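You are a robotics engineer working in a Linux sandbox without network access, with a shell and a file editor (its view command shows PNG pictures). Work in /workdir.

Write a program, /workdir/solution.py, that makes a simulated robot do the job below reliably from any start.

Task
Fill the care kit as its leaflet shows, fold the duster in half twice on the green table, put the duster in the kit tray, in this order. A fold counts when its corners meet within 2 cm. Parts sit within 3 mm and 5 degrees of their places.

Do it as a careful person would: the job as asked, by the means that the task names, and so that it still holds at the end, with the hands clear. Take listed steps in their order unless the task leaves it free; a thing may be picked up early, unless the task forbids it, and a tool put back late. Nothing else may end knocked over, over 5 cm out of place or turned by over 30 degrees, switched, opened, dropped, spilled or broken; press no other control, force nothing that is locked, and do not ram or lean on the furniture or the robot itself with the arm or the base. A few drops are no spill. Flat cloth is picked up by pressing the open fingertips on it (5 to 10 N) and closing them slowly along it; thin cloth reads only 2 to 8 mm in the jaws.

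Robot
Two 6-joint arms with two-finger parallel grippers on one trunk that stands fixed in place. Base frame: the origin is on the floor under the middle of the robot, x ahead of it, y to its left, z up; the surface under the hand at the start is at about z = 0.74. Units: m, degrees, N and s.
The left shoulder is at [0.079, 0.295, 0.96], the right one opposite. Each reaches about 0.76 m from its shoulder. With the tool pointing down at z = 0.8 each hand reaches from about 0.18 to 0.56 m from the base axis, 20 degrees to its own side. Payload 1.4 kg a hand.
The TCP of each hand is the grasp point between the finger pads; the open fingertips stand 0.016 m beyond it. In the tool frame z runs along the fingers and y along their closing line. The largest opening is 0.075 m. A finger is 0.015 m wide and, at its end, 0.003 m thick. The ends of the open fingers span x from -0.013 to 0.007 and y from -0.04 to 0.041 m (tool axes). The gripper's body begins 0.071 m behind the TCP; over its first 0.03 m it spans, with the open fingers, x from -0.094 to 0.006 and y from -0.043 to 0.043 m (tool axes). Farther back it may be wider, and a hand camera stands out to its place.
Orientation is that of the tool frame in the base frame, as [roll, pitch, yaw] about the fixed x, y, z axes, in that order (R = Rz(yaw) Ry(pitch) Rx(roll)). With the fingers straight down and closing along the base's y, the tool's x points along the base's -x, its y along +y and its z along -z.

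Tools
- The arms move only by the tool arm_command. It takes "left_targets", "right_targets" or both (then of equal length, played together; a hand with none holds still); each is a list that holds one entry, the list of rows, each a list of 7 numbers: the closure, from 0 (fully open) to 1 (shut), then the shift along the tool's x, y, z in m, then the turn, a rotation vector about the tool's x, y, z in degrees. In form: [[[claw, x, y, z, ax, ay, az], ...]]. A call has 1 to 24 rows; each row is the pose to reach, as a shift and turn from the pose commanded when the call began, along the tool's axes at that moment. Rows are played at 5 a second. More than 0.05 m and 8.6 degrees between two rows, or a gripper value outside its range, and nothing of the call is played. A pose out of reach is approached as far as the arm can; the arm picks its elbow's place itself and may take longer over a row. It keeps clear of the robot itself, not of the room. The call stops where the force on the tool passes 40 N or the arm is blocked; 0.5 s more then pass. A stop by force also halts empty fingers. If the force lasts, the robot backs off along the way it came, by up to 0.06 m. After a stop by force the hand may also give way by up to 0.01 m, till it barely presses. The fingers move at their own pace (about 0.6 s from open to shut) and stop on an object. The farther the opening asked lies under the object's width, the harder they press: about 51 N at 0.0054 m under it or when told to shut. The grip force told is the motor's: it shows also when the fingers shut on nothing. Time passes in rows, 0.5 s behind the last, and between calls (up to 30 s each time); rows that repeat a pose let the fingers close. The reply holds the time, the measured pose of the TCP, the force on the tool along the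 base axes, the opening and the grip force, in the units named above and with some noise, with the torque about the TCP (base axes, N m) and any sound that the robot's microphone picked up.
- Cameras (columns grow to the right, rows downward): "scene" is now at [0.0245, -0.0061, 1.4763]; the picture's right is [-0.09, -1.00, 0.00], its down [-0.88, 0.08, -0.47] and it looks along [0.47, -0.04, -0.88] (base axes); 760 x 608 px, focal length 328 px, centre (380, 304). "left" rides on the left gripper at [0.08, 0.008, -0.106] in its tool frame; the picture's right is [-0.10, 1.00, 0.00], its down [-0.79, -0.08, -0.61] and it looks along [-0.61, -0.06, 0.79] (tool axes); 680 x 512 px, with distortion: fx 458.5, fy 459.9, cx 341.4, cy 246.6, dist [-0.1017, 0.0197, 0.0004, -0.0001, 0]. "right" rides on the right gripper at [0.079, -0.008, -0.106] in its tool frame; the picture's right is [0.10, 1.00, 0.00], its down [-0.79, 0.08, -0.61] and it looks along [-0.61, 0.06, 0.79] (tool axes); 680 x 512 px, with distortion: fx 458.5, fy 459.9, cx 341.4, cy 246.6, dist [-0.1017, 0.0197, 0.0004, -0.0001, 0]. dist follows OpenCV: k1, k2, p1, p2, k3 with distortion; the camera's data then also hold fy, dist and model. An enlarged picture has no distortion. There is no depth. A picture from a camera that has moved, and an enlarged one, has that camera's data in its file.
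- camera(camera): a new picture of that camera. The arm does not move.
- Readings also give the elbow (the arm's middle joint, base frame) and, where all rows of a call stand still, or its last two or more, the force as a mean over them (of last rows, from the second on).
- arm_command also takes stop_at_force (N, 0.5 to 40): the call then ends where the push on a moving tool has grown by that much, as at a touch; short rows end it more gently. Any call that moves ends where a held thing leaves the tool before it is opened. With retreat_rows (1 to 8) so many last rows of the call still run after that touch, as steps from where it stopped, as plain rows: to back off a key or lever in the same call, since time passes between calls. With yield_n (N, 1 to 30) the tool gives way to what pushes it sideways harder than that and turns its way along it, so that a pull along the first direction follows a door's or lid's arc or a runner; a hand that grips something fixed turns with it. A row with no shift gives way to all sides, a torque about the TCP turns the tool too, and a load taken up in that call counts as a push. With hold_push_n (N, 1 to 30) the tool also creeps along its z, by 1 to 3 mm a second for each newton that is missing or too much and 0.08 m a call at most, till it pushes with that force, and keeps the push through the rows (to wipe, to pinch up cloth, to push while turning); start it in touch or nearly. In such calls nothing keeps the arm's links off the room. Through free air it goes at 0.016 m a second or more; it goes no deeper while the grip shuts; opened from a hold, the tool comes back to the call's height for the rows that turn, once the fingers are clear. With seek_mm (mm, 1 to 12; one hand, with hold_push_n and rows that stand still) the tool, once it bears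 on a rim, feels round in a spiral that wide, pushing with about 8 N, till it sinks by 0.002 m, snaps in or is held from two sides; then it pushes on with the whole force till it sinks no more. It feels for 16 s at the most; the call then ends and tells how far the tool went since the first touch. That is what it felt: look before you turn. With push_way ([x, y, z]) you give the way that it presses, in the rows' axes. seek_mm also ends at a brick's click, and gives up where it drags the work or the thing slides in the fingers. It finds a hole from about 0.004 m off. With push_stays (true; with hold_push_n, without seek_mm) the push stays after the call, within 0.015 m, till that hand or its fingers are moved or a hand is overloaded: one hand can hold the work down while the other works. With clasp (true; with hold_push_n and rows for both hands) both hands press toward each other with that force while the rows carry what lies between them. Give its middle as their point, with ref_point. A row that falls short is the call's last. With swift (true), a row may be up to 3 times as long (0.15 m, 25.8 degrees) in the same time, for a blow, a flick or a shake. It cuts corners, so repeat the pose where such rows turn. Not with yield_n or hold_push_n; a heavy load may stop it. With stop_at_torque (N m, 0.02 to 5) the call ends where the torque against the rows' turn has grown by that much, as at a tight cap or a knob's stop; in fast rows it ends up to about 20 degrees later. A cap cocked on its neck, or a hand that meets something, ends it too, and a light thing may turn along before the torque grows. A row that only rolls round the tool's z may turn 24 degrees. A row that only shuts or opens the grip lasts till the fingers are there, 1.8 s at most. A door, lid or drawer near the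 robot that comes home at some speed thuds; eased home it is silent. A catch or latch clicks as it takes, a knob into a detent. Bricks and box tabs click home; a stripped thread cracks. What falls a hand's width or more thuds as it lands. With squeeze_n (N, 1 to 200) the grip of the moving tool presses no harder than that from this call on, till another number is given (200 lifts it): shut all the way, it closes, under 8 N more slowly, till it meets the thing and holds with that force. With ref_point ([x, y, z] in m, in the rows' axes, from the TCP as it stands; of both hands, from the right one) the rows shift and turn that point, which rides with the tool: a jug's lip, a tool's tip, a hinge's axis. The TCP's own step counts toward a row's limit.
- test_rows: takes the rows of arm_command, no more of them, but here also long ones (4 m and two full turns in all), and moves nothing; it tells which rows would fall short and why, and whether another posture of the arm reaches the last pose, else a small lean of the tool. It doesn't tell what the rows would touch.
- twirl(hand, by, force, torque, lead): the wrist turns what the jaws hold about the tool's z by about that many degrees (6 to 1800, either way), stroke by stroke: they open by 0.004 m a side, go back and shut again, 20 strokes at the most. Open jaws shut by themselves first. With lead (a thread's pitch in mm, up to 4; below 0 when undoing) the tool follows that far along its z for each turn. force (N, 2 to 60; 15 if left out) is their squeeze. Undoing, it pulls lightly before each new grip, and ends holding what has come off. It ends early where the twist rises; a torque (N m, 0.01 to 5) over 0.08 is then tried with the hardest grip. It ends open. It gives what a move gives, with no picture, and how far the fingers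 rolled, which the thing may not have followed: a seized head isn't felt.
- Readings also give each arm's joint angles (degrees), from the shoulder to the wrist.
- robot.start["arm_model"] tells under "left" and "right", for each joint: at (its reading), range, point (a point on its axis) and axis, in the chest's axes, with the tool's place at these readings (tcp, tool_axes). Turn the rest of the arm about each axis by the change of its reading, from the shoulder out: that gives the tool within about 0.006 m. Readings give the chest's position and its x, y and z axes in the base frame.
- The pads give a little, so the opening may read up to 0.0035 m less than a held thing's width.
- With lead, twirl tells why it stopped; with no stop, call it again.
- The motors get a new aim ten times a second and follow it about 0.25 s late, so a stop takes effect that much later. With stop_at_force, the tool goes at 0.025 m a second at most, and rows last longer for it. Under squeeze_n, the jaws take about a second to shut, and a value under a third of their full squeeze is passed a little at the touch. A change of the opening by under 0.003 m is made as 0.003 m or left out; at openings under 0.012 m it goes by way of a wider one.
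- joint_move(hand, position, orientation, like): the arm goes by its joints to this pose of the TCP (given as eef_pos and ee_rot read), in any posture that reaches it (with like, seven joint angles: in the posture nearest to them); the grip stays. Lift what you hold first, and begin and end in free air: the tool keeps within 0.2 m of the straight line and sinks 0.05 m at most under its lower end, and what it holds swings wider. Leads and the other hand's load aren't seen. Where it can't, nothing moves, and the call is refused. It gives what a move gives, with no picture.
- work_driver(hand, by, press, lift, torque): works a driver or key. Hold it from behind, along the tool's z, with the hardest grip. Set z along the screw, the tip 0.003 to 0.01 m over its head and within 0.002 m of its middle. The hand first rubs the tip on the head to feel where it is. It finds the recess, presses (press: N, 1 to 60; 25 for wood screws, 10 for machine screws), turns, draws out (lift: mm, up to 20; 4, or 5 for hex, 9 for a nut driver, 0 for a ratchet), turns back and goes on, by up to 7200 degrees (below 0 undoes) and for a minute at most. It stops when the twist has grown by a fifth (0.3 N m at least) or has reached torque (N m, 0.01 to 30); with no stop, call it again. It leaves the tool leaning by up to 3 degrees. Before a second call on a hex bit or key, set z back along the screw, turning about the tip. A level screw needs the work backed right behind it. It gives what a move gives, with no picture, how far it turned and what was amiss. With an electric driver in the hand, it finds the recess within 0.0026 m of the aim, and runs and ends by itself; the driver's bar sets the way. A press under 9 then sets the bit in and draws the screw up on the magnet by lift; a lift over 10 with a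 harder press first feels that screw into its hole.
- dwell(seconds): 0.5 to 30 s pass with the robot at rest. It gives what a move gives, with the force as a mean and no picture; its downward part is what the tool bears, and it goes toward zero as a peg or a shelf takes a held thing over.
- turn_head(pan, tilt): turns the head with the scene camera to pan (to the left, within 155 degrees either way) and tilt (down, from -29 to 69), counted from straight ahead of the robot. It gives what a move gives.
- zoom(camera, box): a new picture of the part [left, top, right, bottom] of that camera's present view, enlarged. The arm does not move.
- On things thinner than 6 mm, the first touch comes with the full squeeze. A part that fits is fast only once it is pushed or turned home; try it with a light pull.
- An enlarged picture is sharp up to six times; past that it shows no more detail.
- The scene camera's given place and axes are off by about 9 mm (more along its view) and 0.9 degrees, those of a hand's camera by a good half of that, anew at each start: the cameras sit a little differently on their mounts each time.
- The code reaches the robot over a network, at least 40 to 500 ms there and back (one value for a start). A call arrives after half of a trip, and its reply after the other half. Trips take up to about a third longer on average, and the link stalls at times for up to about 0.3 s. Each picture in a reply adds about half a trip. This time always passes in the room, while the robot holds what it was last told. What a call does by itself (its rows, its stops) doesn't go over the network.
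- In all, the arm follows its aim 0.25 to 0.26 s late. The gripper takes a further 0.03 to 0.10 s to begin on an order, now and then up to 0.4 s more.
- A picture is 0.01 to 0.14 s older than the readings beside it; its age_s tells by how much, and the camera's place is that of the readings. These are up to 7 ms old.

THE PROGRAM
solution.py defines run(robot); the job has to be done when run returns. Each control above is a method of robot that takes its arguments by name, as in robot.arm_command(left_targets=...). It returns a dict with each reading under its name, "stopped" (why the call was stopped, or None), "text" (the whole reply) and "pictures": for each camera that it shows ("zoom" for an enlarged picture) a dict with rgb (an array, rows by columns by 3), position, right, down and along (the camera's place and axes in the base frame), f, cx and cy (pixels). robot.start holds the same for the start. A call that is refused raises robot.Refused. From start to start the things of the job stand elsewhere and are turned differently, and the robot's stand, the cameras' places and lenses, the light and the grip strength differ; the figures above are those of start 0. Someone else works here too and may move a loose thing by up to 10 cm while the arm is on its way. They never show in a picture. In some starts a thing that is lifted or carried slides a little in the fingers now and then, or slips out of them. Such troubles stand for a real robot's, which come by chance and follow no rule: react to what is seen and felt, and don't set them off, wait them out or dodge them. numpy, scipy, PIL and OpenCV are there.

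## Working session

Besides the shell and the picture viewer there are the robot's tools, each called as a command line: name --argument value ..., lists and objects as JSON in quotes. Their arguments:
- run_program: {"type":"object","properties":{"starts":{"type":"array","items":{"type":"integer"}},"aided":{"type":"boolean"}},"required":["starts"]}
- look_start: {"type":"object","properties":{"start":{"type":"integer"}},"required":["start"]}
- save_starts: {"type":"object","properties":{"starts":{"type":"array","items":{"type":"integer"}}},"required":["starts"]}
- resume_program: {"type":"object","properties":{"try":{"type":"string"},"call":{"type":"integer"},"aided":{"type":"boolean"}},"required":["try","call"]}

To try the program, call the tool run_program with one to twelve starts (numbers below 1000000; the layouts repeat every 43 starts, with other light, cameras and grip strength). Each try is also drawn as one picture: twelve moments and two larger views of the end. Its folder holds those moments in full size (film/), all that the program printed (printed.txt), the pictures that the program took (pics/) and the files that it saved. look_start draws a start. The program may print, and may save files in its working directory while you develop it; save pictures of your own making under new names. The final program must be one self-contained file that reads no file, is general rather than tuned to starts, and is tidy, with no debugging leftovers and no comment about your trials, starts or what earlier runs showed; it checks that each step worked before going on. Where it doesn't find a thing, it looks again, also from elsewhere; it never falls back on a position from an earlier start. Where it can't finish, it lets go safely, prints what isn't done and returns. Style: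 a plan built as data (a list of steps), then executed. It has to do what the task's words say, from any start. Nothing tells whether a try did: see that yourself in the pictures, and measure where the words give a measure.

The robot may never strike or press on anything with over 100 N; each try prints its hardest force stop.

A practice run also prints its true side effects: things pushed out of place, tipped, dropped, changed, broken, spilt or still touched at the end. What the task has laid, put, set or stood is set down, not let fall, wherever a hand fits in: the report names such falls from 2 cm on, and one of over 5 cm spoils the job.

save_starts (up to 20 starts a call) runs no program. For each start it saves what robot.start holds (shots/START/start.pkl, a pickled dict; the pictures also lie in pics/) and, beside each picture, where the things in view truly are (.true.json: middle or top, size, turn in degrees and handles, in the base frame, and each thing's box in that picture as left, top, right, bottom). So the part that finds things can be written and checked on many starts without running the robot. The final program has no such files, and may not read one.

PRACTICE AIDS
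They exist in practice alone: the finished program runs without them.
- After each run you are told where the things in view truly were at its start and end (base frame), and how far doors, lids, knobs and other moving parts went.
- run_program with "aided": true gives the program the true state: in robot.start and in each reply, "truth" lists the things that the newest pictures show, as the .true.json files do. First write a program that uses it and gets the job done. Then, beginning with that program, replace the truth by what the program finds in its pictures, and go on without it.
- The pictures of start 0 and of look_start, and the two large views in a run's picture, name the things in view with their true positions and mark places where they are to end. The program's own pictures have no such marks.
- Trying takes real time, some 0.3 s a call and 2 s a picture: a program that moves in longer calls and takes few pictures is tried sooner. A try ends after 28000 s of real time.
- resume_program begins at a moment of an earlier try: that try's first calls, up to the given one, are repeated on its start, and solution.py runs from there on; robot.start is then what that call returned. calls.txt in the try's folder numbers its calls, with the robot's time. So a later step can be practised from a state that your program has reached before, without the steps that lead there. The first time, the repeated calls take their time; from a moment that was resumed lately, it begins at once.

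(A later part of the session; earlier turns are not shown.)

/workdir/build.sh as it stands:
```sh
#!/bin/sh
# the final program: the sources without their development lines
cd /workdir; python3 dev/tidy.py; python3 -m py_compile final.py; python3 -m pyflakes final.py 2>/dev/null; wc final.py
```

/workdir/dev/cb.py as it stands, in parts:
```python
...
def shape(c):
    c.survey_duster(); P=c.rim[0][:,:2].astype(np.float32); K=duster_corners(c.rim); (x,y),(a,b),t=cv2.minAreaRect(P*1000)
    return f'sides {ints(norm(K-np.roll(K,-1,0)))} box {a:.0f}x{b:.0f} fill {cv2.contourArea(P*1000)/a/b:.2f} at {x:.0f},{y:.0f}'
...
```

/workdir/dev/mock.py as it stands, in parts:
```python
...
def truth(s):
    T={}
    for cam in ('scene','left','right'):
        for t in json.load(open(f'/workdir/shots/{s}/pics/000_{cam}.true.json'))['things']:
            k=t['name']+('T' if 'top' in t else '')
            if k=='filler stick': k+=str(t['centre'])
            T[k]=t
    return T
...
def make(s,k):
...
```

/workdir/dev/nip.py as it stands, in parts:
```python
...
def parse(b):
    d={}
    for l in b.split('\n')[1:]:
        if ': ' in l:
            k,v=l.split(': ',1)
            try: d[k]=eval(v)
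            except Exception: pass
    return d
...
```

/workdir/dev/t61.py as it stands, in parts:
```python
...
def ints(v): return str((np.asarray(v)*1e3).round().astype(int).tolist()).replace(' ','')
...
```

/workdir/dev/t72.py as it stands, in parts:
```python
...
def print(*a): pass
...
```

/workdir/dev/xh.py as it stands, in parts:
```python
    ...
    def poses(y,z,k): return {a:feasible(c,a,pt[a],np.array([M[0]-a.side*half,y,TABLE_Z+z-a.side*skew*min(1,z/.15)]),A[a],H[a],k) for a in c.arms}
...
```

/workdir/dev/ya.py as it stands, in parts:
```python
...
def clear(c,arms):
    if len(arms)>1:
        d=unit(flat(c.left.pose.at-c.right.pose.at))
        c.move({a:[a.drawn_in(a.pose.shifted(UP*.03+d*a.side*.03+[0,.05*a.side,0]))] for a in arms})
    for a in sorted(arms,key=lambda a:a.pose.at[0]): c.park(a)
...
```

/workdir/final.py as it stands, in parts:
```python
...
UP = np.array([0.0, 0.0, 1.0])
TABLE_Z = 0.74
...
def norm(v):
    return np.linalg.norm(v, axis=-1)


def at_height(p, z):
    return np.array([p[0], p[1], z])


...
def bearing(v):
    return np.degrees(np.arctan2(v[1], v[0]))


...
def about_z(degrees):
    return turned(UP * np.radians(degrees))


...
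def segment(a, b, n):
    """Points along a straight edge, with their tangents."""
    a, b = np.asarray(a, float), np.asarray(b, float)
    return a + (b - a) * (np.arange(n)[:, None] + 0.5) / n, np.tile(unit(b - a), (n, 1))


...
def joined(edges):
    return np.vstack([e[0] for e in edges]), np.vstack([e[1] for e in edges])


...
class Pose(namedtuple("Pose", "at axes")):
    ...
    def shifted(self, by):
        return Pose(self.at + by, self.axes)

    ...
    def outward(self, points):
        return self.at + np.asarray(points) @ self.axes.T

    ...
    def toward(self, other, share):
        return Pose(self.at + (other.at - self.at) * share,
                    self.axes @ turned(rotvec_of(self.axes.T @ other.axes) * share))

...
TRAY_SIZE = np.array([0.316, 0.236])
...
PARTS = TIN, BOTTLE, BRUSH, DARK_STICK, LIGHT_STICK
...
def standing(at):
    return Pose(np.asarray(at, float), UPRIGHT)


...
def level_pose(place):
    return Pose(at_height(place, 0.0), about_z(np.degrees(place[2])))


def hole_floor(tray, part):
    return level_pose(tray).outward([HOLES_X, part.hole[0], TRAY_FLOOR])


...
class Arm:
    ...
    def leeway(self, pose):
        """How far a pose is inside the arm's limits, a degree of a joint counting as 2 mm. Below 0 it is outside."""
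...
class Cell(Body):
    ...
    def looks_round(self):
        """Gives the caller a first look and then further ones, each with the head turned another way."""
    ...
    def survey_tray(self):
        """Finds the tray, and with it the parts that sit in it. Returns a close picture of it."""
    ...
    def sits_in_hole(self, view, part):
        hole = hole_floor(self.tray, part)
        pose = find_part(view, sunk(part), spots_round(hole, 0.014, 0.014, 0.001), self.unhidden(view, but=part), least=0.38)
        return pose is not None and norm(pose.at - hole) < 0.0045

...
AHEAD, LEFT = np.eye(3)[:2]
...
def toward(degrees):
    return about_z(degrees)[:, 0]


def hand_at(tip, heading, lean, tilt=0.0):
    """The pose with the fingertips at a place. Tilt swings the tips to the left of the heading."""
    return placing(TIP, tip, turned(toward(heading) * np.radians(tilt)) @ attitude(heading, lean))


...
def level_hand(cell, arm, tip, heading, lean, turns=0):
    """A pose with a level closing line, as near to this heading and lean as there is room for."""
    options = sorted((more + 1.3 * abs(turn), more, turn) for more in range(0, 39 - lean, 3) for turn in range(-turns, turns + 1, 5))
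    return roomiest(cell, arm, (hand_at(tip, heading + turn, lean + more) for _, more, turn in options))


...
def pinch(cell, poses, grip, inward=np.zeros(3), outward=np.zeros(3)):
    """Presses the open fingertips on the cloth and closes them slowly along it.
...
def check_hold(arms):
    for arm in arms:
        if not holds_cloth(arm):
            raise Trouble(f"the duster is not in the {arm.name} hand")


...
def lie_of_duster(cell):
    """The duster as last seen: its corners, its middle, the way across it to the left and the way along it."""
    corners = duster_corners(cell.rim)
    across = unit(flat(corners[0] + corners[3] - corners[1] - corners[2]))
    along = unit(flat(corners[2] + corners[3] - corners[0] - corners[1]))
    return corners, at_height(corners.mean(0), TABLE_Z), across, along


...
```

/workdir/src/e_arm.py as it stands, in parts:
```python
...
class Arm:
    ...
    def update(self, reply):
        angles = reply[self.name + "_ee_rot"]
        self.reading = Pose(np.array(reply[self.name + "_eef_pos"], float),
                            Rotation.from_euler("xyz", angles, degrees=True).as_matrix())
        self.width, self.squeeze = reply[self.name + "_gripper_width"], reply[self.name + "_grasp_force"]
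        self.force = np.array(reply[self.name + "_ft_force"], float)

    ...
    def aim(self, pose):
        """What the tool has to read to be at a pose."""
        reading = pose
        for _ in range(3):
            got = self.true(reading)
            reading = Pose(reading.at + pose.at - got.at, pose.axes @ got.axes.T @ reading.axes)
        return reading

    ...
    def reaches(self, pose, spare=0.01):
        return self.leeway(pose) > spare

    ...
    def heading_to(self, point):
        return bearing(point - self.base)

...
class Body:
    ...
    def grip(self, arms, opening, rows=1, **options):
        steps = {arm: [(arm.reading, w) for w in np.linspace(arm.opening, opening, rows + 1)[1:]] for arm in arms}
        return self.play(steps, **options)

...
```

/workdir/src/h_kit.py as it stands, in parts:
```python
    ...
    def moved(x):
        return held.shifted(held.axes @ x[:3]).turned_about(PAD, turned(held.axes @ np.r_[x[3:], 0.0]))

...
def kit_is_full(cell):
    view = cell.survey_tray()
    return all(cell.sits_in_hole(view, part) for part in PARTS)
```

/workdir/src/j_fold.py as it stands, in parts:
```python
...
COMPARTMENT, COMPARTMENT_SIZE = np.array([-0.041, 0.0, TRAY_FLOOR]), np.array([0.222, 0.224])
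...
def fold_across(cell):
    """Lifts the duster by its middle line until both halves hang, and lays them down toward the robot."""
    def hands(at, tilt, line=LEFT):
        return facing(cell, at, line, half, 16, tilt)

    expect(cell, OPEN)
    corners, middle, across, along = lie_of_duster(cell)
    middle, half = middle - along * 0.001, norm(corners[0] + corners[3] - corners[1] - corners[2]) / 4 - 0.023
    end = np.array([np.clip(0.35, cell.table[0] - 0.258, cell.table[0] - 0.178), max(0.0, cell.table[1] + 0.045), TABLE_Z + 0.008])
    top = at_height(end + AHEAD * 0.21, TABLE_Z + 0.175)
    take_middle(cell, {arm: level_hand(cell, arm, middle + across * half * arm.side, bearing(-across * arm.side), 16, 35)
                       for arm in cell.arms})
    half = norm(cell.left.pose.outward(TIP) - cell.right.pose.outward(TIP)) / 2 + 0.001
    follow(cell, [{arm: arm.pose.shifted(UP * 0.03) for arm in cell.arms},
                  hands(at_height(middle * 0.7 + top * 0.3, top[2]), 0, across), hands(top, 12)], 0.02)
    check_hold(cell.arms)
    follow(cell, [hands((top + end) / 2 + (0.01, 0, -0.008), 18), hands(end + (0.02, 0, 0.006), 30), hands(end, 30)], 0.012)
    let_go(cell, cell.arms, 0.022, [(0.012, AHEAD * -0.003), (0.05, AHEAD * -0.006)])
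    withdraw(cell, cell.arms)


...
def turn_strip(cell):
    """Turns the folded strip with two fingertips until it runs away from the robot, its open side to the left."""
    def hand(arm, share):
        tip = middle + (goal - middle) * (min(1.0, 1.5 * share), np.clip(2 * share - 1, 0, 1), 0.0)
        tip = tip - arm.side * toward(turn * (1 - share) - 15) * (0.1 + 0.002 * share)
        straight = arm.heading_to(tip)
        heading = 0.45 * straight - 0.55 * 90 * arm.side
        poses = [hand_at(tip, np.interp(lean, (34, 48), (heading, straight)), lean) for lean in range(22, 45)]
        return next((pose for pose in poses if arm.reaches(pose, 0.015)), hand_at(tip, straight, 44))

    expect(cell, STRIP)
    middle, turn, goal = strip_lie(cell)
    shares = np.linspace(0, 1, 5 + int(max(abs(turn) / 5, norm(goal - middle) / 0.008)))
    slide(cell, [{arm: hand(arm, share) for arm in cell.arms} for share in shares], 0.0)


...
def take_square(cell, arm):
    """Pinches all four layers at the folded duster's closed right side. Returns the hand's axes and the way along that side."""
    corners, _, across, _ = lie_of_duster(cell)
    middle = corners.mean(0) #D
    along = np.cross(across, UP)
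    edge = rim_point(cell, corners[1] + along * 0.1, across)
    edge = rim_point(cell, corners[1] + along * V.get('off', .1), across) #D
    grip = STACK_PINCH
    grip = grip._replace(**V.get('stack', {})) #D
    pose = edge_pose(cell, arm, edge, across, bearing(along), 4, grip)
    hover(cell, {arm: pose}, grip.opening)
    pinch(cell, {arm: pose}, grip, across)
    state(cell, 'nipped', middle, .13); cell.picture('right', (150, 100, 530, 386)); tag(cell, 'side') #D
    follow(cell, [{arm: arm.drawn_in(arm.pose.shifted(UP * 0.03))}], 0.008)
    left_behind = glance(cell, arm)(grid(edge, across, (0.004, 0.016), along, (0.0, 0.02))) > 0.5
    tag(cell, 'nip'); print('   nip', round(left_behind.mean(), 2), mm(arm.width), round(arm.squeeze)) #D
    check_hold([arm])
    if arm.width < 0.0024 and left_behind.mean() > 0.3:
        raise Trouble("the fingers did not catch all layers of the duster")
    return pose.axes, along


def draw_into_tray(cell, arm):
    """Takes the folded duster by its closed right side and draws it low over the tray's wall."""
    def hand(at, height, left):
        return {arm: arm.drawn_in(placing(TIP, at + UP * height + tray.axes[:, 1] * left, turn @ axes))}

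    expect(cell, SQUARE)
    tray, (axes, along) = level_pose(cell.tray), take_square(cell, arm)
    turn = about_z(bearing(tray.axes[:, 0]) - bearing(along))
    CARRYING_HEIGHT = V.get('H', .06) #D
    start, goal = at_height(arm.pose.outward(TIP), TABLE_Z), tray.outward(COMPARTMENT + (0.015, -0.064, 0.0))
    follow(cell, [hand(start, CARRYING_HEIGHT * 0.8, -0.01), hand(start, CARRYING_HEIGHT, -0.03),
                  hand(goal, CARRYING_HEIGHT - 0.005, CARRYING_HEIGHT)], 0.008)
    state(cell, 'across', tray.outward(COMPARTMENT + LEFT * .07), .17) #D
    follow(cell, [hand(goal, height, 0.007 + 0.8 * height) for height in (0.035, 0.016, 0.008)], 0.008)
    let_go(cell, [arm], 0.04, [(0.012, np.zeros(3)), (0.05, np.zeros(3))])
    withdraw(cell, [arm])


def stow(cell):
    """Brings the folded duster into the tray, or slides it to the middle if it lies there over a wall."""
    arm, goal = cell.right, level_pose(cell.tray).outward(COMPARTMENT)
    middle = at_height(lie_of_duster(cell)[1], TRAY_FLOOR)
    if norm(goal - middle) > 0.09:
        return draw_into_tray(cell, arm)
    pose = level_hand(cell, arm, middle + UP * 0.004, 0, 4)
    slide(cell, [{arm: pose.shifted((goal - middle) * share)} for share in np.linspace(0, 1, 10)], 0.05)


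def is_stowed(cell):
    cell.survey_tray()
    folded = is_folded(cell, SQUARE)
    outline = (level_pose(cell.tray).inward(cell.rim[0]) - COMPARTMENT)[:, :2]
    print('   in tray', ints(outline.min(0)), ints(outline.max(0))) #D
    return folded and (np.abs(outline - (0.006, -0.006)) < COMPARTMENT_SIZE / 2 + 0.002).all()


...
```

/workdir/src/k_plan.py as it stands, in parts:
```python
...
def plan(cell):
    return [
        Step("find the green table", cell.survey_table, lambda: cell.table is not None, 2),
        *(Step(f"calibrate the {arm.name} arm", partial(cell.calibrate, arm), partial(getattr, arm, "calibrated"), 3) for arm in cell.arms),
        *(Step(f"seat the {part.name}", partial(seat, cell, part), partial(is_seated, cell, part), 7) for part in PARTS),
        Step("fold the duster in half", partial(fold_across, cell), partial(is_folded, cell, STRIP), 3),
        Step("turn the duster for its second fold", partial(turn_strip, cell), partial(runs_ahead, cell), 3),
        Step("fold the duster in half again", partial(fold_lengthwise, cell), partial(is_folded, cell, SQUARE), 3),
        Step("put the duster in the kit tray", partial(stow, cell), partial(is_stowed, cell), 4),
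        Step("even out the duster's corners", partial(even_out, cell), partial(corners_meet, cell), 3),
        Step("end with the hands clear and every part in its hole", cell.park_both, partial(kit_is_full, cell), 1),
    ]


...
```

```bash
cd /workdir; cat > dev/mk3.py <<'E'
from mock import *
c,T=make(0,0)
arm=c.right
for y in (-.1,-.06,-.02,0,.02,.05):
    row=[]
    for lean in (0,2,4,8):
        xs=[x for x in np.arange(.3,.62,.002) if arm.leeway(hand_at(np.array([x,y,.742]),0,lean,3.5))>.011]
        row.append(round(max(xs),3) if xs else None)
    print(y,row)
import collections
print(collections.Counter(tuple(truth(s)['green tableT']['top'][:2]) for s in range(43)))
for s in range(43): print(s,truth(s)['green tableT']['top'][:2],end='; ')
E
python3 dev/mk3.py; ls dev/cal; grep -h "strip\|corner " runs/12[3467]*/log.txt | grep -v edge | head -70 | tr '\n' ';'
```

```text
-0.1 [np.float64(0.52), np.float64(0.528), np.float64(0.538), np.float64(0.556)]
-0.06 [np.float64(0.502), np.float64(0.512), np.float64(0.52), np.float64(0.538)]
-0.02 [np.float64(0.482), np.float64(0.49), np.float64(0.5), np.float64(0.518)]
0 [np.float64(0.47), np.float64(0.478), np.float64(0.488), np.float64(0.506)]
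0.02 [np.float64(0.456), np.float64(0.464), np.float64(0.474), np.float64(0.492)]
0.05 [np.float64(0.432), np.float64(0.442), np.float64(0.45), np.float64(0.468)]
Counter({(0.585, 0.03): 8, (0.585, -0.02): 5, (0.535, -0.02): 4, (0.585, -0.07): 4, (0.535, -0.07): 4, (0.535, 0.08): 3, (0.585, 0.08): 3, (0.635, 0.03): 3, (0.585, -0.12): 2, (0.485, 0.03): 2, (0.635, -0.02): 2, (0.535, 0.03): 1, (0.635, -0.07): 1, (0.635, 0.08): 1})
0 [0.535, -0.02]; 1 [0.585, -0.07]; 2 [0.535, 0.08]; 3 [0.585, -0.02]; 4 [0.535, 0.08]; 5 [0.585, -0.02]; 6 [0.585, 0.03]; 7 [0.535, -0.07]; 8 [0.535, -0.02]; 9 [0.585, 0.08]; 10 [0.585, 0.03]; 11 [0.585, -0.12]; 12 [0.585, -0.07]; 13 [0.585, 0.08]; 14 [0.635, 0.03]; 15 [0.585, 0.03]; 16 [0.485, 0.03]; 17 [0.635, 0.03]; 18 [0.585, -0.02]; 19 [0.535, -0.07]; 20 [0.535, -0.02]; 21 [0.535, 0.08]; 22 [0.485, 0.03]; 23 [0.585, -0.07]; 24 [0.585, -0.02]; 25 [0.585, -0.02]; 26 [0.535, -0.07]; 27 [0.585, -0.12]; 28 [0.535, -0.02]; 29 [0.635, -0.02]; 30 [0.535, 0.03]; 31 [0.585, -0.07]; 32 [0.635, 0.03]; 33 [0.635, -0.07]; 34 [0.585, 0.03]; 35 [0.635, -0.02]; 36 [0.585, 0.03]; 37 [0.585, 0.03]; 38 [0.585, 0.03]; 39 [0.585, 0.08]; 40 [0.535, -0.07]; 41 [0.585, 0.03]; 42 [0.635, 0.08]; 0_145.pkl
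10_131.pkl
14_145.pkl
22_146.pkl
28_138.pkl
9_120.pkl
   strip [-13,18,0] -90;   strip [8,-5,0] -4;  corner [66,60,2];   strip [-55,18,0] -90;   strip [9,-3,0] -3;  corner [43,58,2];   strip [-83,19,0] -90;   strip [4,-7,0] -9;  corner [60,58,2];   strip [-16,18,0] -90;   strip [6,-3,0] -4;  corner [58,65,2];   strip [-18,17,0] -89;   strip [7,-5,0] -4;  corner [61,61,3];   strip [-71,21,0] -90;   strip [9,2,0] -3;  corner [54,65,3];   strip [-9,19,0] -90;   strip [7,-4,0] -4;  corner [81,72,3];   strip [-54,21,0] -89;   strip [9,-4,0] -4;  corner [78,78,3];   strip [-81,20,0] -90;   strip [2,-7,0] -9;  corner [66,71,4];   strip [-20,17,0] -90;   strip [7,-2,0] -4;  corner [71,72,3];   strip [-19,17,0] -90;   strip [7,-4,0] -4;  corner [70,81,3];   strip [-72,20,0] -90;   strip [11,0,0] -5;  corner [70,72,4];   strip [-9,18,0] -90;   strip [6,-4,0] -4;  corner [71,65,2];   strip [-54,19,0] -90;   strip [9,-4,0] -3;  corner [68,71,4];   strip [-83,20,0] -90;   strip [7,-7,0] -6;  corner [67,63,3];   strip [-15,17,0] -90;   strip [6,-2,0] -3;  corner [67,75,2];   strip [-20,16,0] -90;   strip [7,-4,0] -5;  corner [64,70,2];   strip [-72,20,0] -90;   strip [10,0,0] -4;  corner [78,68,3];   strip [-10,18,0] -89;   strip [7,-4,0] -4;  corner [70,72,3];   strip [-55,20,0] -89;   strip [9,-1,0] -2;  corner [70,70,3];   strip [-83,18,0] -90;   strip [6,-4,0] -7;  corner [10,81,6];   strip [-21,19,0] -90;   strip [6,-3,0] -4;  corner [82,60,5];   strip [-18,17,0] -90;   strip [7,-4,0] -4;  corner [76,69,2];   strip [-71,20,0] -90;
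```

```bash
cd /workdir; for f in $(ls -d runs/0[78]*_start* runs/09*_start* runs/10*_start* runs/11[0-7]*_start* | sort); do l=$(grep -hE "FOLD2 top|TRAY top" $f/log.txt 2>/dev/null | sed 's/ top [0-9]*//' | tr '\n' ' '); case "$l" in *TRAY*) echo "${f#runs/} $(grep -h '^V ' $f/log.txt | tr -d "' " | cut -c1-70) $l";; esac; done | tail -75 | cut -c1-200
```

```text
070_start0 V{mode:C,H:0.26}   FOLD2 S 24.3 [[3,-24,-2],[4,-23,-1],[3,-7,-2]]   TRAY S 47.1 [[-14,-38,-2],[-1,-47,-2],[-3,-9,-2]] 
070_start10 V{mode:B,H:0.07}   FOLD2 S 33.0 [[7,-20,-10],[-12,7,-10],[15,-8,1]]   TRAY S 31.9 [[14,2,-4],[-1,3,8],[30,-4,10]] 
070_start14 V{mode:A,H:0.12}   FOLD2 S 7.5 [[2,1,-4],[4,0,-4],[4,-6,-2]]   TRAY S 61.6 [[-47,19,35],[-43,17,35],[-3,4,0]] 
070_start22 V{mode:C,H:0.12}   FOLD2 S 21.3 [[2,-21,-3],[3,-21,-2],[4,-7,-1]]   TRAY S 26.0 [[10,0,-23],[12,-2,-23],[7,-1,-10]] 
070_start28 V{mode:A,H:0.07,turn:15}   FOLD2 S 7.3 [[-3,-2,-4],[-3,-1,-3],[4,-3,-2]]   TRAY S 17.9 [[-13,8,-4],[-8,3,-4],[1,-3,-2]] 
070_start9 V{mode:C,H:0.07}   FOLD2 S 14.2 [[-7,5,-2],[-4,6,-1],[4,-4,-1]]   TRAY S 22.6 [[-13,13,-3],[-11,8,-3],[3,-3,-2]] 
071_start0 V{adv:0.5,H:0.07,adv2:0.5,off:0.015}   FOLD2 S 15.7 [[6,-3,-11],[10,-5,-11],[3,-7,-1]]   TRAY S 21.7 [[-11,5,8],[2,5,-4],[3,-2,-7]] 
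071_start10 V{adv:0.5,H:0.055,turn:10}   FOLD2 S 14.0 [[8,-10,-5],[9,-10,-4],[6,-7,-2]]   TRAY S 12.4 [[10,-2,-4],[9,-8,-3],[8,-6,-1]] 
071_start14 V{adv:0.5,H:0.055,adv2:0.5}   FOLD2 S 12.1 [[7,-5,-4],[9,-7,-4],[5,-10,-2]]   TRAY S 33.0 [[-10,14,14],[-5,9,13],[8,-4,-7]] 
071_start22 V{adv:0.25,H:0.055,off:0.015}   FOLD2 S 6.5 [[3,0,-3],[6,0,-2],[4,-5,-1]]   TRAY S 17.1 [[2,5,-2],[5,-4,-1],[3,-12,0]] 
071_start9 V{adv:0.25,lift:1,H:0.045}   FOLD2 S 15.6 [[8,-7,-3],[13,-8,-3],[7,-12,2]]   TRAY S 28.4 [[-6,11,11],[2,8,4],[8,-10,-2]] 
072_start0 V{adv:0.3,out:0.004,H:0.07,adv2:0.3,off:0.07}   FOLD2 S 9.1 [[3,-2,-5],[7,-3,-5],[7,-5,-3]]   TRAY S 20.0 [[-13,14,-6],[-9,13,-6],[-3,0,-4]] 
072_start10 V{adv:0.3,out:0.007,H:0.055,off:0.07,adv2:0.3}   FOLD2 S 10.8 [[4,-8,-3],[8,-7,-2],[3,-7,-1]]   TRAY S 11.2 [[-1,10,-5],[2,9,-5],[-4,4,-3]] 
072_start14 V{adv:0.3,out:0.007,H:0.055,adv2:0.3,off:0.045}   FOLD2 S 15.2 [[4,4,-5],[5,3,-5],[10,-9,0]]   TRAY S 105.0 [[-86,60,-5],[-79,59,15],[-12,10,2]] 
072_start22 V{adv:0.3,out:0.004,H:0.055,off:0.045}   FOLD2 S 29.2 [[6,16,-10],[-8,25,-10],[9,3,-1]]   TRAY S 27.3 [[26,-8,-2],[19,-2,-1],[17,-15,8]] 
072_start28 V{adv:0.3,out:0.007,H:0.07,off:0.045,adv2:0.5}   FOLD2 S 16.6 [[5,-3,-13],[4,6,-13],[-1,-7,-4]]   TRAY S 19.9 [[0,6,-10],[2,7,-9],[-1,-11,-1]] 
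072_start9 V{adv:0.3,out:0.01,H:0.055,off:0.03,turn:-10,adv2:0.3}   FOLD2 S 9.4 [[2,-8,-3],[6,-7,-2],[4,-8,0]]   TRAY S 16.8 [[-4,16,-3],[0,15,-3],[-3,6,-1]] 
087_start0 V{end:{opening:0.045},stack:{level_to:0.058},off:0.06}   FOLD2 S 56.6 [[-26,36,0],[-8,37,0],[-18,54,1]]   TRAY S 72.1 [[-45,53,0],[-26,52,0],[-30,65,0]] 
087_start10 V{end:{opening:0.048},stack:{level_to:0.022},off:0.08}   FOLD2 S 7.3 [[4,1,-3],[7,1,-2],[5,-4,0]]   TRAY S 9.9 [[-1,9,-4],[3,7,-4],[-2,0,-2]] 
087_start14 V{end:{opening:0.048},stack:{level_to:0.058},off:0.06}   FOLD2 S 11.5 [[4,-3,-6],[9,-4,-6],[4,-5,-3]]   TRAY S 7.2 [[3,1,-4],[6,0,-4],[1,-2,-1]] 
087_start22 V{end:{opening:0.045},stack:{level_to:0.058},off:0.08}   FOLD2 S 19.0 [[5,-14,-2],[10,-16,-2],[8,-8,0]]   TRAY S 8.4 [[1,-3,-3],[6,-5,-3],[5,-5,-1]] 
087_start28 V{end:{opening:0.045},stack:{level_to:0.022},off:0.06}   FOLD2 S 11.2 [[2,-7,-5],[6,-8,-5],[2,-8,-2]]   TRAY S 9.4 [[-3,8,-4],[0,5,-4],[-2,1,-1]] 
109_start0    FOLD2 S 9.1 [[2,-4,-6],[7,-3,-5],[2,-7,-2]]   TRAY S 7.3 [[-2,5,-5],[3,3,-5],[-1,-1,-3]] 
109_start10    FOLD2 S 9.7 [[4,-5,-4],[7,-6,-3],[5,-7,-1]]   TRAY S 24.2 [[-11,21,-5],[-7,18,-5],[-4,3,-3]] 
109_start14    FOLD2 S 13.5 [[6,3,-5],[11,3,-4],[5,-9,-3]]   TRAY S 15.3 [[4,12,-5],[8,10,-5],[2,-3,-3]] 
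109_start22    FOLD2 S 11.0 [[4,-1,-9],[7,-1,-8],[7,-6,-6]]   TRAY S 12.4 [[4,7,-9],[7,5,-9],[4,-2,-6]] 
109_start28    FOLD2 S 10.0 [[4,-6,-3],[6,-7,-3],[6,-8,1]]   TRAY S 8.6 [[-1,6,-3],[2,3,-3],[3,-1,0]] 
109_start9    FOLD2 S 11.4 [[4,0,-3],[8,-1,-3],[8,-8,-1]]   TRAY S 15.1 [[-7,13,-3],[-3,10,-3],[-1,2,-1]] 
112_start102    FOLD2 S 14.8 [[1,-13,-7],[4,-7,-7],[6,-8,-5]]   TRAY S 8.1 [[-4,-1,-7],[-3,4,-6],[0,1,-5]] 
112_start113    FOLD2 S 22.0 [[17,-12,-7],[18,-10,-6],[-1,-17,-5]]   TRAY S 32.3 [[5,16,-9],[16,-4,-9],[-4,-15,-7]] 
112_start87    FOLD2 S 10.9 [[1,-9,-6],[4,-7,-5],[6,-5,-3]]   TRAY S 18.5 [[-11,14,-5],[-5,7,-5],[-3,4,-2]] 
112_start91    FOLD2 S 13.3 [[0,-13,-3],[2,-13,-2],[3,-11,0]]   TRAY S 25.8 [[-20,16,-3],[-11,4,-2],[-6,-1,-1]] 
112_start97    FOLD2 S 9.6 [[1,-7,-3],[5,-8,-2],[5,-8,-1]]   TRAY S 8.4 [[-5,6,-3],[-1,4,-3],[-2,0,-2]] 
```

```bash
cd /workdir; cat src/g_cell.py
```

```text
# ---------------------------------------------------------------- the workplace

HEAD_TILT = 54
HEAD_WAYS = (0, HEAD_TILT), (0, HEAD_TILT + 8), (10, HEAD_TILT), (-10, HEAD_TILT)
# Where each hand looks at the duster from: ahead and outward of its middle, height, turn and lean.
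SIGHTS = ((-0.10, 0.04, 0.97, 0, 0), (-0.03, 0.0, 0.93, 35, 10), (-0.14, 0.10, 0.89, 0, 28), (0.03, 0.10, 0.90, -30, 20),
          (0.08, 0.03, 0.88, 0, 30), (-0.06, -0.10, 0.88, 0, 14), (-0.10, 0.02, 0.88, -35, 4))


class Cell(Body):
    """The robot with what it knows of its table."""

    def __init__(self, robot):
        super().__init__(robot)
        self.head = self.table = self.rim = self.tray = self.leaflet = None
        self.parts, self.seated, self.loads, self.misses = {}, set(), {}, []
        self.mount, self.casts = np.zeros(6), {}

    def from_head(self, at=None, half_width=0.28):
        """A picture from the head, whole or enlarged about a point."""
        box = None
        if at is not None:
            half = np.array([1.0, 0.8]) * half_width * 1000 * self.head.pixels_per_mm(at)
            middle = np.clip(self.head.project(at), half, self.head.size - half)
            box = np.r_[middle - half, middle + half]
        return View(self.picture("scene", box), self.casts["scene"]).nudged(self.mount)

    def from_hand(self, arm, box=None):
        """A picture from a hand at rest, in the place that its readings give."""
        self.call("dwell", seconds=0.5)
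        picture = self.picture(arm.name, box)
        if self.casts.get(arm.name) is None and box is None:
            self.casts[arm.name] = colour_cast(View(picture))
        return View(picture, self.casts.get(arm.name))

    def survey_table(self):
        self.park_both()
        for pan, tilt in HEAD_WAYS:
            self.call("turn_head", pan=pan, tilt=tilt)
            picture = self.picture("scene")
            self.casts["scene"] = colour_cast(View(picture))
            self.head, self.mount = View(picture, self.casts["scene"]), np.zeros(6)
            place = find_rectangle(self.head, greenness(self.head), TABLE_SIZE, TABLE_Z, 20)
            if place is None:
                continue
            close = [self.from_head(at_height(place, TABLE_Z) + (x, y, 0)) for x in (-0.16, 0.16) for y in (0.25, -0.25)]
            table, mount, matching = fit_table(self.head, close, place)
            if matching > 120:
                self.table, self.mount, self.head = table, mount, self.head.nudged(mount)
                return
        raise Trouble("the green table was not found")

    def looks_round(self):
        """Gives the caller a first look and then further ones, each with the head turned another way."""
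        self.park_both()
        yield
        for pan, tilt in HEAD_WAYS[::-1]:
            self.call("turn_head", pan=pan, tilt=tilt)
            self.head = self.from_head()
            yield

    def survey_duster(self):
        for _ in self.looks_round():
            rough = duster_rim(self.from_head())
            rim = rough and duster_rim(self.from_head(rough[0].mean(0), 0.27))
            if rim is not None:
                self.rim = rim
                return
        raise Trouble("the duster was not found")

    def unhidden(self, view, free=None, but=None):
        """The mask without the pixels that known parts cover."""
        free = np.ones(view.size[::-1], np.float32) if free is None else free
        for part, pose in self.parts.items():
            if part is not but and (pose.at - view.eye) @ view.axes[:, 2] > 0.05:
                free = masked(view, free, part_points(part, pose), 2)
        return free

    def survey_tray(self):
        """Finds the tray, and with it the parts that sit in it. Returns a close picture of it."""
        for _ in self.looks_round():
            wide = self.from_head(at_height(self.table, TABLE_Z), 0.55)
            rough = find_rectangle(wide, (1 - greenness(wide)) * (1 - yellowness(wide)), TRAY_SIZE, BLOCK_TOP, 44)
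            if rough is None:
                continue
            view = self.from_head(at_height(rough, BLOCK_TOP) + (0.02, 0, 0), 0.2)
            self.parts = {part: standing(hole_floor(rough, part)) for part in self.seated}
            tray = fit_tray(view, rough, self.unhidden(view))
            if tray is not None:
                self.tray, self.leaflet = tray, leaflet_end(wide, self.table)
                self.parts = {part: standing(hole_floor(tray, part)) for part in self.seated}
                return view
        raise Trouble("the kit tray was not found")

    def sits_in_hole(self, view, part):
        hole = hole_floor(self.tray, part)
        pose = find_part(view, sunk(part), spots_round(hole, 0.014, 0.014, 0.001), self.unhidden(view, but=part), least=0.38)
        print('   sits', part.name, pose is not None and mm(pose.at - hole)) #D
        return pose is not None and norm(pose.at - hole) < 0.0045

    def search(self, view, part, free=None, fallen=False):
        """Looks for a part in a picture, on the table and in the tray."""
        spots = spots_round(at_height(self.table, TABLE_Z), *TABLE_SIZE / 2, 0.003 if fallen else 0.002)
        in_tray = level_pose(self.tray).inward(spots)
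        on_tray = (np.abs(in_tray[:, :2]) < TRAY_SIZE / 2).all(1)
        spots[on_tray, 2] = np.where(in_tray[on_tray, 0] > BLOCK_FRONT, BLOCK_TOP, TRAY_FLOOR)
        room = (spots[:, 1] > self.leaflet) | (spots[:, 0] < self.table[0] + 0.09)
        for other, pose in self.parts.items():
            room &= norm((spots - pose.at)[:, :2]) > other.drums[0][0] + part.drums[0][0] - 0.004
        attitudes = [about_z(turn) @ ON_ITS_SIDE for turn in range(0, 360, 12)] if fallen else [UPRIGHT]
        pose = find_part(view, part, spots[room] + UP * part.drums[0][0] * fallen, self.unhidden(view, free), attitudes)
        if pose is not None:
            self.parts[part] = pose

    def views_of_table(self):
        """Ever closer pictures of the table, from the head and then from the hands, each with its mask."""
        middle = at_height(self.table, TABLE_Z)
        for x, y, half_width in ((-0.05, 0.22, 0.37), (-0.12, -0.2, 0.28), (-0.14, 0.2, 0.3), (0.1, 0.28, 0.26)):
            yield self.from_head(middle + (x, y, 0), half_width), None
        for arm, x, y in ((self.left, -0.2, 0.3), (self.left, 0.0, 0.3), (self.left, -0.2, 0.05), (self.right, -0.2, -0.2)):
            self.travel(arm, arm.drawn_in(Pose(middle + (x - 0.08, y, 0.23), attitude(0, 0))))
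            view = self.sight(arm)[0]
            free = arm.free_of_hand(view)
            self.park(arm)
            yield view, free

    def survey_kit(self, wanted):
        """Finds tray, duster and parts anew; for a wanted part that doesn't show, looks again from elsewhere."""
        if self.sits_in_hole(self.survey_tray(), wanted):
            self.seated.add(wanted)
            self.parts[wanted] = standing(hole_floor(self.tray, wanted))
            return
        self.survey_duster()
        for count, (view, free) in enumerate(self.views_of_table()):
            for part in PARTS:
                if part not in self.parts:
                    self.search(view, part, free)
            if wanted not in self.parts and count:
                self.search(view, wanted, free, fallen=True)
            if wanted in self.parts:
                return
        raise Trouble(f"the {wanted.name} was not found on the table")

    def landmarks(self, eye):
        points, tangents = table_edges(self.table)
        open_side = (points[:, 0] < self.table[0]) | (points[:, 1] > self.table[1] + 0.2)
        edges = [self.rim, (points[open_side], tangents[open_side])]
        return joined(edges if self.tray is None else edges + [tray_edges(self.tray)])

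    def sight(self, arm, edges=None, carried=None):
        """A picture from a hand in its true place, and the tool's pose by the known edges in it, or None."""
        def fit(view, prior):
            free = self.unhidden(view, arm.free_of_hand(view))
            if carried is not None:
                free = masked(view, free, carried, 6)
            return fit_edges(view, prior, edges or self.landmarks(view.eye), free)

        seen = arm.learn(self.from_hand(arm), fit); keep(self, arm, *seen); return seen #D
        return arm.learn(self.from_hand(arm), fit)

    def find_fingertips(self, arm):
        middle = self.rim[0].mean(0)
        for height, back in ((0.88, 0.08), (0.91, 0.1), (0.86, 0.04)):
            self.travel(arm, leaning(arm, np.zeros(3), at_height(middle - back * unit(flat(middle - arm.base)), height)))
            view = self.from_hand(arm, (150, 66, 530, 352))
            pixels = fingertip_pixels(view, view.project(arm.reading.outward(TIP_CORNERS)))
            if pixels is not None:
                return arm.learn_tips(view, pixels)
        raise Trouble(f"the {arm.name} fingertips could not be made out")

    def calibrate(self, arm):
        self.survey_duster()
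        self.grip([arm], WIDEST)
        self.find_fingertips(arm)
        middle, seen = flat(self.rim[0].mean(0)), 0
        for ahead, outward, height, turn, lean in SIGHTS:
            pose = leaning(arm, np.zeros(3), middle + (ahead, outward * arm.side, height), turn * arm.side, lean)
            if pose is not None:
                self.travel(arm, pose)
                seen += self.sight(arm)[1] is not None
        self.park(arm)
        arm.calibrated = seen >= 4
```

```bash
cd /workdir; python3 - <<'E'
p='src/j_fold.py'; s=open(p).read()
def rep(a,b):
    global s
    assert s.count(a)==1,a
    s=s.replace(a,b)
rep("tip = tip - arm.side * toward(turn * (1 - share) - 15) * (0.1 + 0.002 * share)",
    "tip = tip + far_side * arm.side * toward(turn * (1 - share) + 15 * far_side) * (0.1 + 0.002 * share)")
rep("""    shares = np.linspace(0, 1, 5 + int(max(abs(turn) / 5""","""    far_side = (cell.left if abs(turn) < 40 and goal[1] > 0.03 else cell.right).side
    shares = np.linspace(0, 1, 5 + int(max(abs(turn) / 5""")
rep("""    check_hold(cell.arms)
    corner, far_edge""","""    check_hold([cell.left])
    corner, far_edge""")
rep("corners[1] + along * 0.1, across)","corners[1] + along * 0.08, across)")
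rep("V.get('off', .1)","V.get('off', .08)")
rep("tray.outward(COMPARTMENT + (0.015, -0.064, 0.0))","tray.outward(COMPARTMENT + (0.0, -0.064, 0.0))")
i=s.index("def stow(cell):"); j=s.index("def is_stowed")
s=s[:i]+'''def slide_square(cell, goal):
    middle = at_height(lie_of_duster(cell)[1], goal[2])
    arm = cell.left if middle[1] + goal[1] > 0 else cell.right
    farthest = max(middle, goal, key=lambda at: norm(at - arm.base))
    pose = level_hand(cell, arm, farthest + UP * 0.004, arm.heading_to(farthest), 4).shifted(middle - farthest)
    slide(cell, [{arm: pose.shifted((goal - middle) * share)} for share in np.linspace(0, 1, 10)], 0.05)


def stow(cell):
    """Brings the folded duster into the tray. It is first slid nearer if the hand could not stand upright at its side.

    Where it already lies in the tray, but over a wall, it is slid to the middle.
    """
    middle, inside = lie_of_duster(cell)[1], level_pose(cell.tray).outward(COMPARTMENT)
    beside = at_height(level_pose(cell.tray).outward(COMPARTMENT + (-0.012, TRAY_SIZE[1] / 2 + 0.115, 0.0)), TABLE_Z)
    if norm(inside - middle) < 0.09:
        slide_square(cell, inside)
    elif norm(beside - middle) > 0.02 and not cell.right.reaches(hand_at(middle - LEFT * 0.058, 0, 4), 0.012):
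        print('   slide', ints(beside - middle)) #D
        slide_square(cell, beside)
    else:
        draw_into_tray(cell, cell.right)


'''+s[j:]
rep("    hover(cell, {arm: pose}, grip.opening)\n    pinch(cell, {arm: pose}, grip, across)","    print('   lean', round(np.degrees(np.arcsin(pose.axes[2, 0]))), ints(edge - middle), round(bearing(along))) #D\n    hover(cell, {arm: pose}, grip.opening)\n    pinch(cell, {arm: pose}, grip, across)")
open(p,'w').write(s)
p='src/k_plan.py'; s=open(p).read()
rep("partial(is_stowed, cell), 4)","partial(is_stowed, cell), 5)")
open(p,'w').write(s)
p='src/h_kit.py'; s=open(p).read()
rep("""    view = cell.survey_tray()
    return all(cell.sits_in_hole(view, part) for part in PARTS)""","""    unseen = PARTS
    for _ in cell.looks_round():
        view = cell.survey_tray()
        unseen = [part for part in unseen if not cell.sits_in_hole(view, part)]
        if not unseen:
            return True
    return False""")
open(p,'w').write(s)
E
./build.sh; grep -n "self.base\b" src/e_arm.py | head -3; git -C /workdir log --oneline 2>/dev/null | head -1; grep -n "COMPARTMENT + (" dev/src_108/j_fold.py
cat > dev/mk4.py <<'E'
from mock import *
seen=set()
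def square(c,m,turn,a=.163,b=.165):
    K=[m+about_z(turn)@np.array([x*a/2,y*b/2,0]) for x,y in ((-1,1),(-1,-1),(1,-1),(1,1))]
    c.rim=joined([segment(K[i],K[(i+1)%4],40) for i in range(4)])
LOG=[]
def hover(cell,poses,opening):
    for a,p in poses.items():
        a.reading=a.aim(p); LOG.append(f"{a.name[0]} lean {np.degrees(np.arcsin(p.axes[2,0])):.0f}")
def slide(cell,way,opening):
    hover(cell,way[0],opening); LOG.append('slide lee %.3f'%min(a.leeway(p) for w in way for a,p in w.items())); 
    LOG.append('leans '+str([round(np.degrees(np.arcsin(p.axes[2,0]))) for a,p in way[-1].items()]))
    a=list(way[0])[0]; c.moved=way[-1][a].at-way[0][a].at
G.update(hover=hover,slide=slide,pinch=lambda *a:None,glance=lambda c,a:(lambda s:np.zeros(s.shape[:-1])),check_hold=lambda a:None)
for s in range(43):
    T=truth(s); t=tuple(T['green tableT']['top'][:2])
    if t in seen or 'duster' not in T: continue
    seen.add(t)
    for k in (1,2,5):
        c,T=make(s,k); LOG.clear(); c.parts={p:standing(hole_floor(c.tray,p)) for p in PARTS}
        m=np.array([max(.36,t[0]-.15),max(0,t[1]+.025),.742]); square(c,m,2); c.moved=None
        G['stow'](c)
        if c.moved is not None: LOG.append(str(c.moved.round(3))); square(c,m+c.moved,2); c.moved=None; G['stow'](c)
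        out=' '.join(LOG); LOG.clear()
        if k==2:
            square(c,np.array([max(.398,t[0]-.105),max(0,t[1]+.025),.742]),-22,.323,.165); G['turn_strip'](c)
        print(t,k,out,c.worst.get('lee'),c.worst.get('clr'),'|',' '.join(LOG))
E
python3 dev/mk4.py
```

```text
 1909 11395 93656 final.py
46:        self.base = np.array([0.06, 0.3 * self.side, 0.96])
61:        ahead = unit(flat(wrist - self.base))
64:        shoulder = self.base + SHOULDER_OUT * ahead
185:    start, goal = at_height(arm.pose.outward(TIP), TABLE_Z), tray.outward(COMPARTMENT + (0.01, 0, 0)) + turn @ flat(offset)
(0.535, -0.02) 1 r lean -4 (np.float64(0.024), '') (np.float64(-0.016), '') | 
(0.535, -0.02) 2 r lean -4 (np.float64(0.031), '') (np.float64(-0.016), '') | l lean -22 r lean -22 slide lee 0.020 leans [-22, -22]
(0.535, -0.02) 5 r lean -4 (np.float64(0.026), '') (np.float64(-0.016), '') | 
(0.585, -0.07) 1 r lean -4 (np.float64(0.024), '') (np.float64(-0.016), '') | 
(0.585, -0.07) 2 r lean -4 (np.float64(0.031), '') (np.float64(-0.016), '') | l lean -22 r lean -24 slide lee 0.015 leans [-22, -33]
(0.585, -0.07) 5 r lean -4 (np.float64(0.026), '') (np.float64(-0.016), '') | 
(0.535, 0.08) 1 r lean -4 (np.float64(0.024), '') (np.float64(-0.016), '') | 
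(0.535, 0.08) 2 r lean -4 (np.float64(0.03), '') (np.float64(-0.016), '') | l lean -22 r lean -22 slide lee 0.051 leans [-22, -22]
(0.535, 0.08) 5 r lean -4 (np.float64(0.026), '') (np.float64(-0.016), '') | 
(0.585, -0.02) 1 r lean -4 (np.float64(0.024), '') (np.float64(-0.016), '') | 
(0.585, -0.02) 2 r lean -4 (np.float64(0.031), '') (np.float64(-0.016), '') | l lean -22 r lean -25 slide lee 0.016 leans [-22, -33]
(0.585, -0.02) 5 r lean -4 (np.float64(0.026), '') (np.float64(-0.016), '') | 
(0.585, 0.03) 1 r lean -4 (np.float64(0.024), '') (np.float64(-0.016), '') | 
(0.585, 0.03) 2 r lean -4 (np.float64(0.023), '') (np.float64(-0.016), '') | l lean -31 r lean -22 slide lee 0.015 leans [-27, -22]
(0.585, 0.03) 5 r lean -4 (np.float64(0.026), '') (np.float64(-0.016), '') | 
(0.535, -0.07) 1 r lean -4 (np.float64(0.024), '') (np.float64(-0.016), '') | 
(0.535, -0.07) 2 r lean -4 (np.float64(0.031), '') (np.float64(-0.016), '') | l lean -22 r lean -22 slide lee 0.022 leans [-22, -22]
(0.535, -0.07) 5 r lean -4 (np.float64(0.026), '') (np.float64(-0.016), '') | 
(0.585, 0.08) 1 l lean -4 slide lee 0.059 leans [-4] [-0.008 -0.058  0.   ] r lean -4 (np.float64(0.024), '') (np.float64(-0.016), '') | 
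(0.585, 0.08) 2 l lean -4 slide lee 0.048 leans [-4] [-0.008 -0.058  0.   ] r lean -4 (np.float64(0.025), '') (np.float64(-0.016), '') | l lean -26 r lean -22 slide lee 0.015 leans [-22, -22]
(0.585, 0.08) 5 r lean -4 (np.float64(0.023), '') (np.float64(-0.016), '') | 
(0.585, -0.12) 1 r lean -4 (np.float64(0.024), '') (np.float64(-0.016), '') | 
(0.585, -0.12) 2 r lean -4 (np.float64(0.031), '') (np.float64(-0.016), '') | l lean -22 r lean -24 slide lee 0.015 leans [-22, -33]
(0.585, -0.12) 5 r lean -4 (np.float64(0.026), '') (np.float64(-0.016), '') | 
(0.635, 0.03) 1 l lean -10 slide lee 0.017 leans [-10] [-0.008 -0.058  0.   ] r lean -4 (np.float64(0.015), '') (np.float64(-0.016), '') | 
(0.635, 0.03) 2 l lean -13 slide lee 0.020 leans [-13] [-0.008 -0.058  0.   ] r lean -4 (np.float64(0.017), '') (np.float64(-0.016), '') | l lean -40 r lean -22 slide lee 0.015 leans [-38, -22]
(0.635, 0.03) 5 l lean -13 slide lee 0.023 leans [-13] [-0.008 -0.058  0.   ] r lean -4 (np.float64(0.019), '') (np.float64(-0.016), '') | 
(0.485, 0.03) 1 r lean -4 (np.float64(0.024), '') (np.float64(-0.016), '') | 
(0.485, 0.03) 2 r lean -4 (np.float64(0.031), '') (np.float64(-0.016), '') | l lean -22 r lean -22 slide lee 0.059 leans [-22, -22]
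(0.485, 0.03) 5 r lean -4 (np.float64(0.026), '') (np.float64(-0.016), '') | 
(0.635, -0.02) 1 r lean -13 slide lee 0.014 leans [-13] [-0.008 -0.058  0.   ] r lean -4 (np.float64(0.024), '') (np.float64(-0.016), '') | 
(0.635, -0.02) 2 r lean -16 slide lee 0.021 leans [-16] [-0.008 -0.058  0.   ] r lean -4 (np.float64(0.031), '') (np.float64(-0.016), '') | l lean -22 r lean -36 slide lee 0.015 leans [-22, -41]
(0.635, -0.02) 5 r lean -4 (np.float64(0.026), '') (np.float64(-0.016), '') | 
(0.535, 0.03) 1 r lean -4 (np.float64(0.024), '') (np.float64(-0.016), '') | 
(0.535, 0.03) 2 r lean -4 (np.float64(0.031), '') (np.float64(-0.016), '') | l lean -22 r lean -22 slide lee 0.031 leans [-22, -22]
(0.535, 0.03) 5 r lean -4 (np.float64(0.026), '') (np.float64(-0.016), '') | 
(0.635, -0.07) 1 r lean -13 slide lee 0.017 leans [-13] [-0.008 -0.103  0.   ] r lean -4 (np.float64(0.024), '') (np.float64(-0.016), '') | 
(0.635, -0.07) 2 r lean -16 slide lee 0.024 leans [-16] [-0.008 -0.103  0.   ] r lean -4 (np.float64(0.031), '') (np.float64(-0.016), '') | l lean -22 r lean -36 slide lee 0.015 leans [-22, -41]
(0.635, -0.07) 5 r lean -4 (np.float64(0.026), '') (np.float64(-0.016), '') | 
(0.635, 0.08) 1 l lean -4 slide lee 0.017 leans [-4] [-0.008 -0.058  0.   ] r lean -10 (np.float64(0.012), '') (np.float64(-0.016), '') | 
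(0.635, 0.08) 2 l lean -7 slide lee 0.019 leans [-7] [-0.008 -0.058  0.   ] r lean -13 (np.float64(0.012), '') (np.float64(-0.016), '') | l lean -37 r lean -24 slide lee 0.016 leans [-36, -22]
(0.635, 0.08) 5 l lean -7 slide lee 0.024 leans [-7] [-0.008 -0.058  0.   ] r lean -4 (np.float64(0.019), '') (np.float64(-0.016), '') | 
```

```bash
cd /workdir; sed -i 's/COMPARTMENT + (-0.012, TRAY_SIZE/COMPARTMENT + (-0.022, TRAY_SIZE/' src/j_fold.py; ./build.sh && cp final.py solution.py; python3 -c "import ast;ast.parse(open('solution.py').read())"
```

```text
 1909 11395 93656 final.py
```

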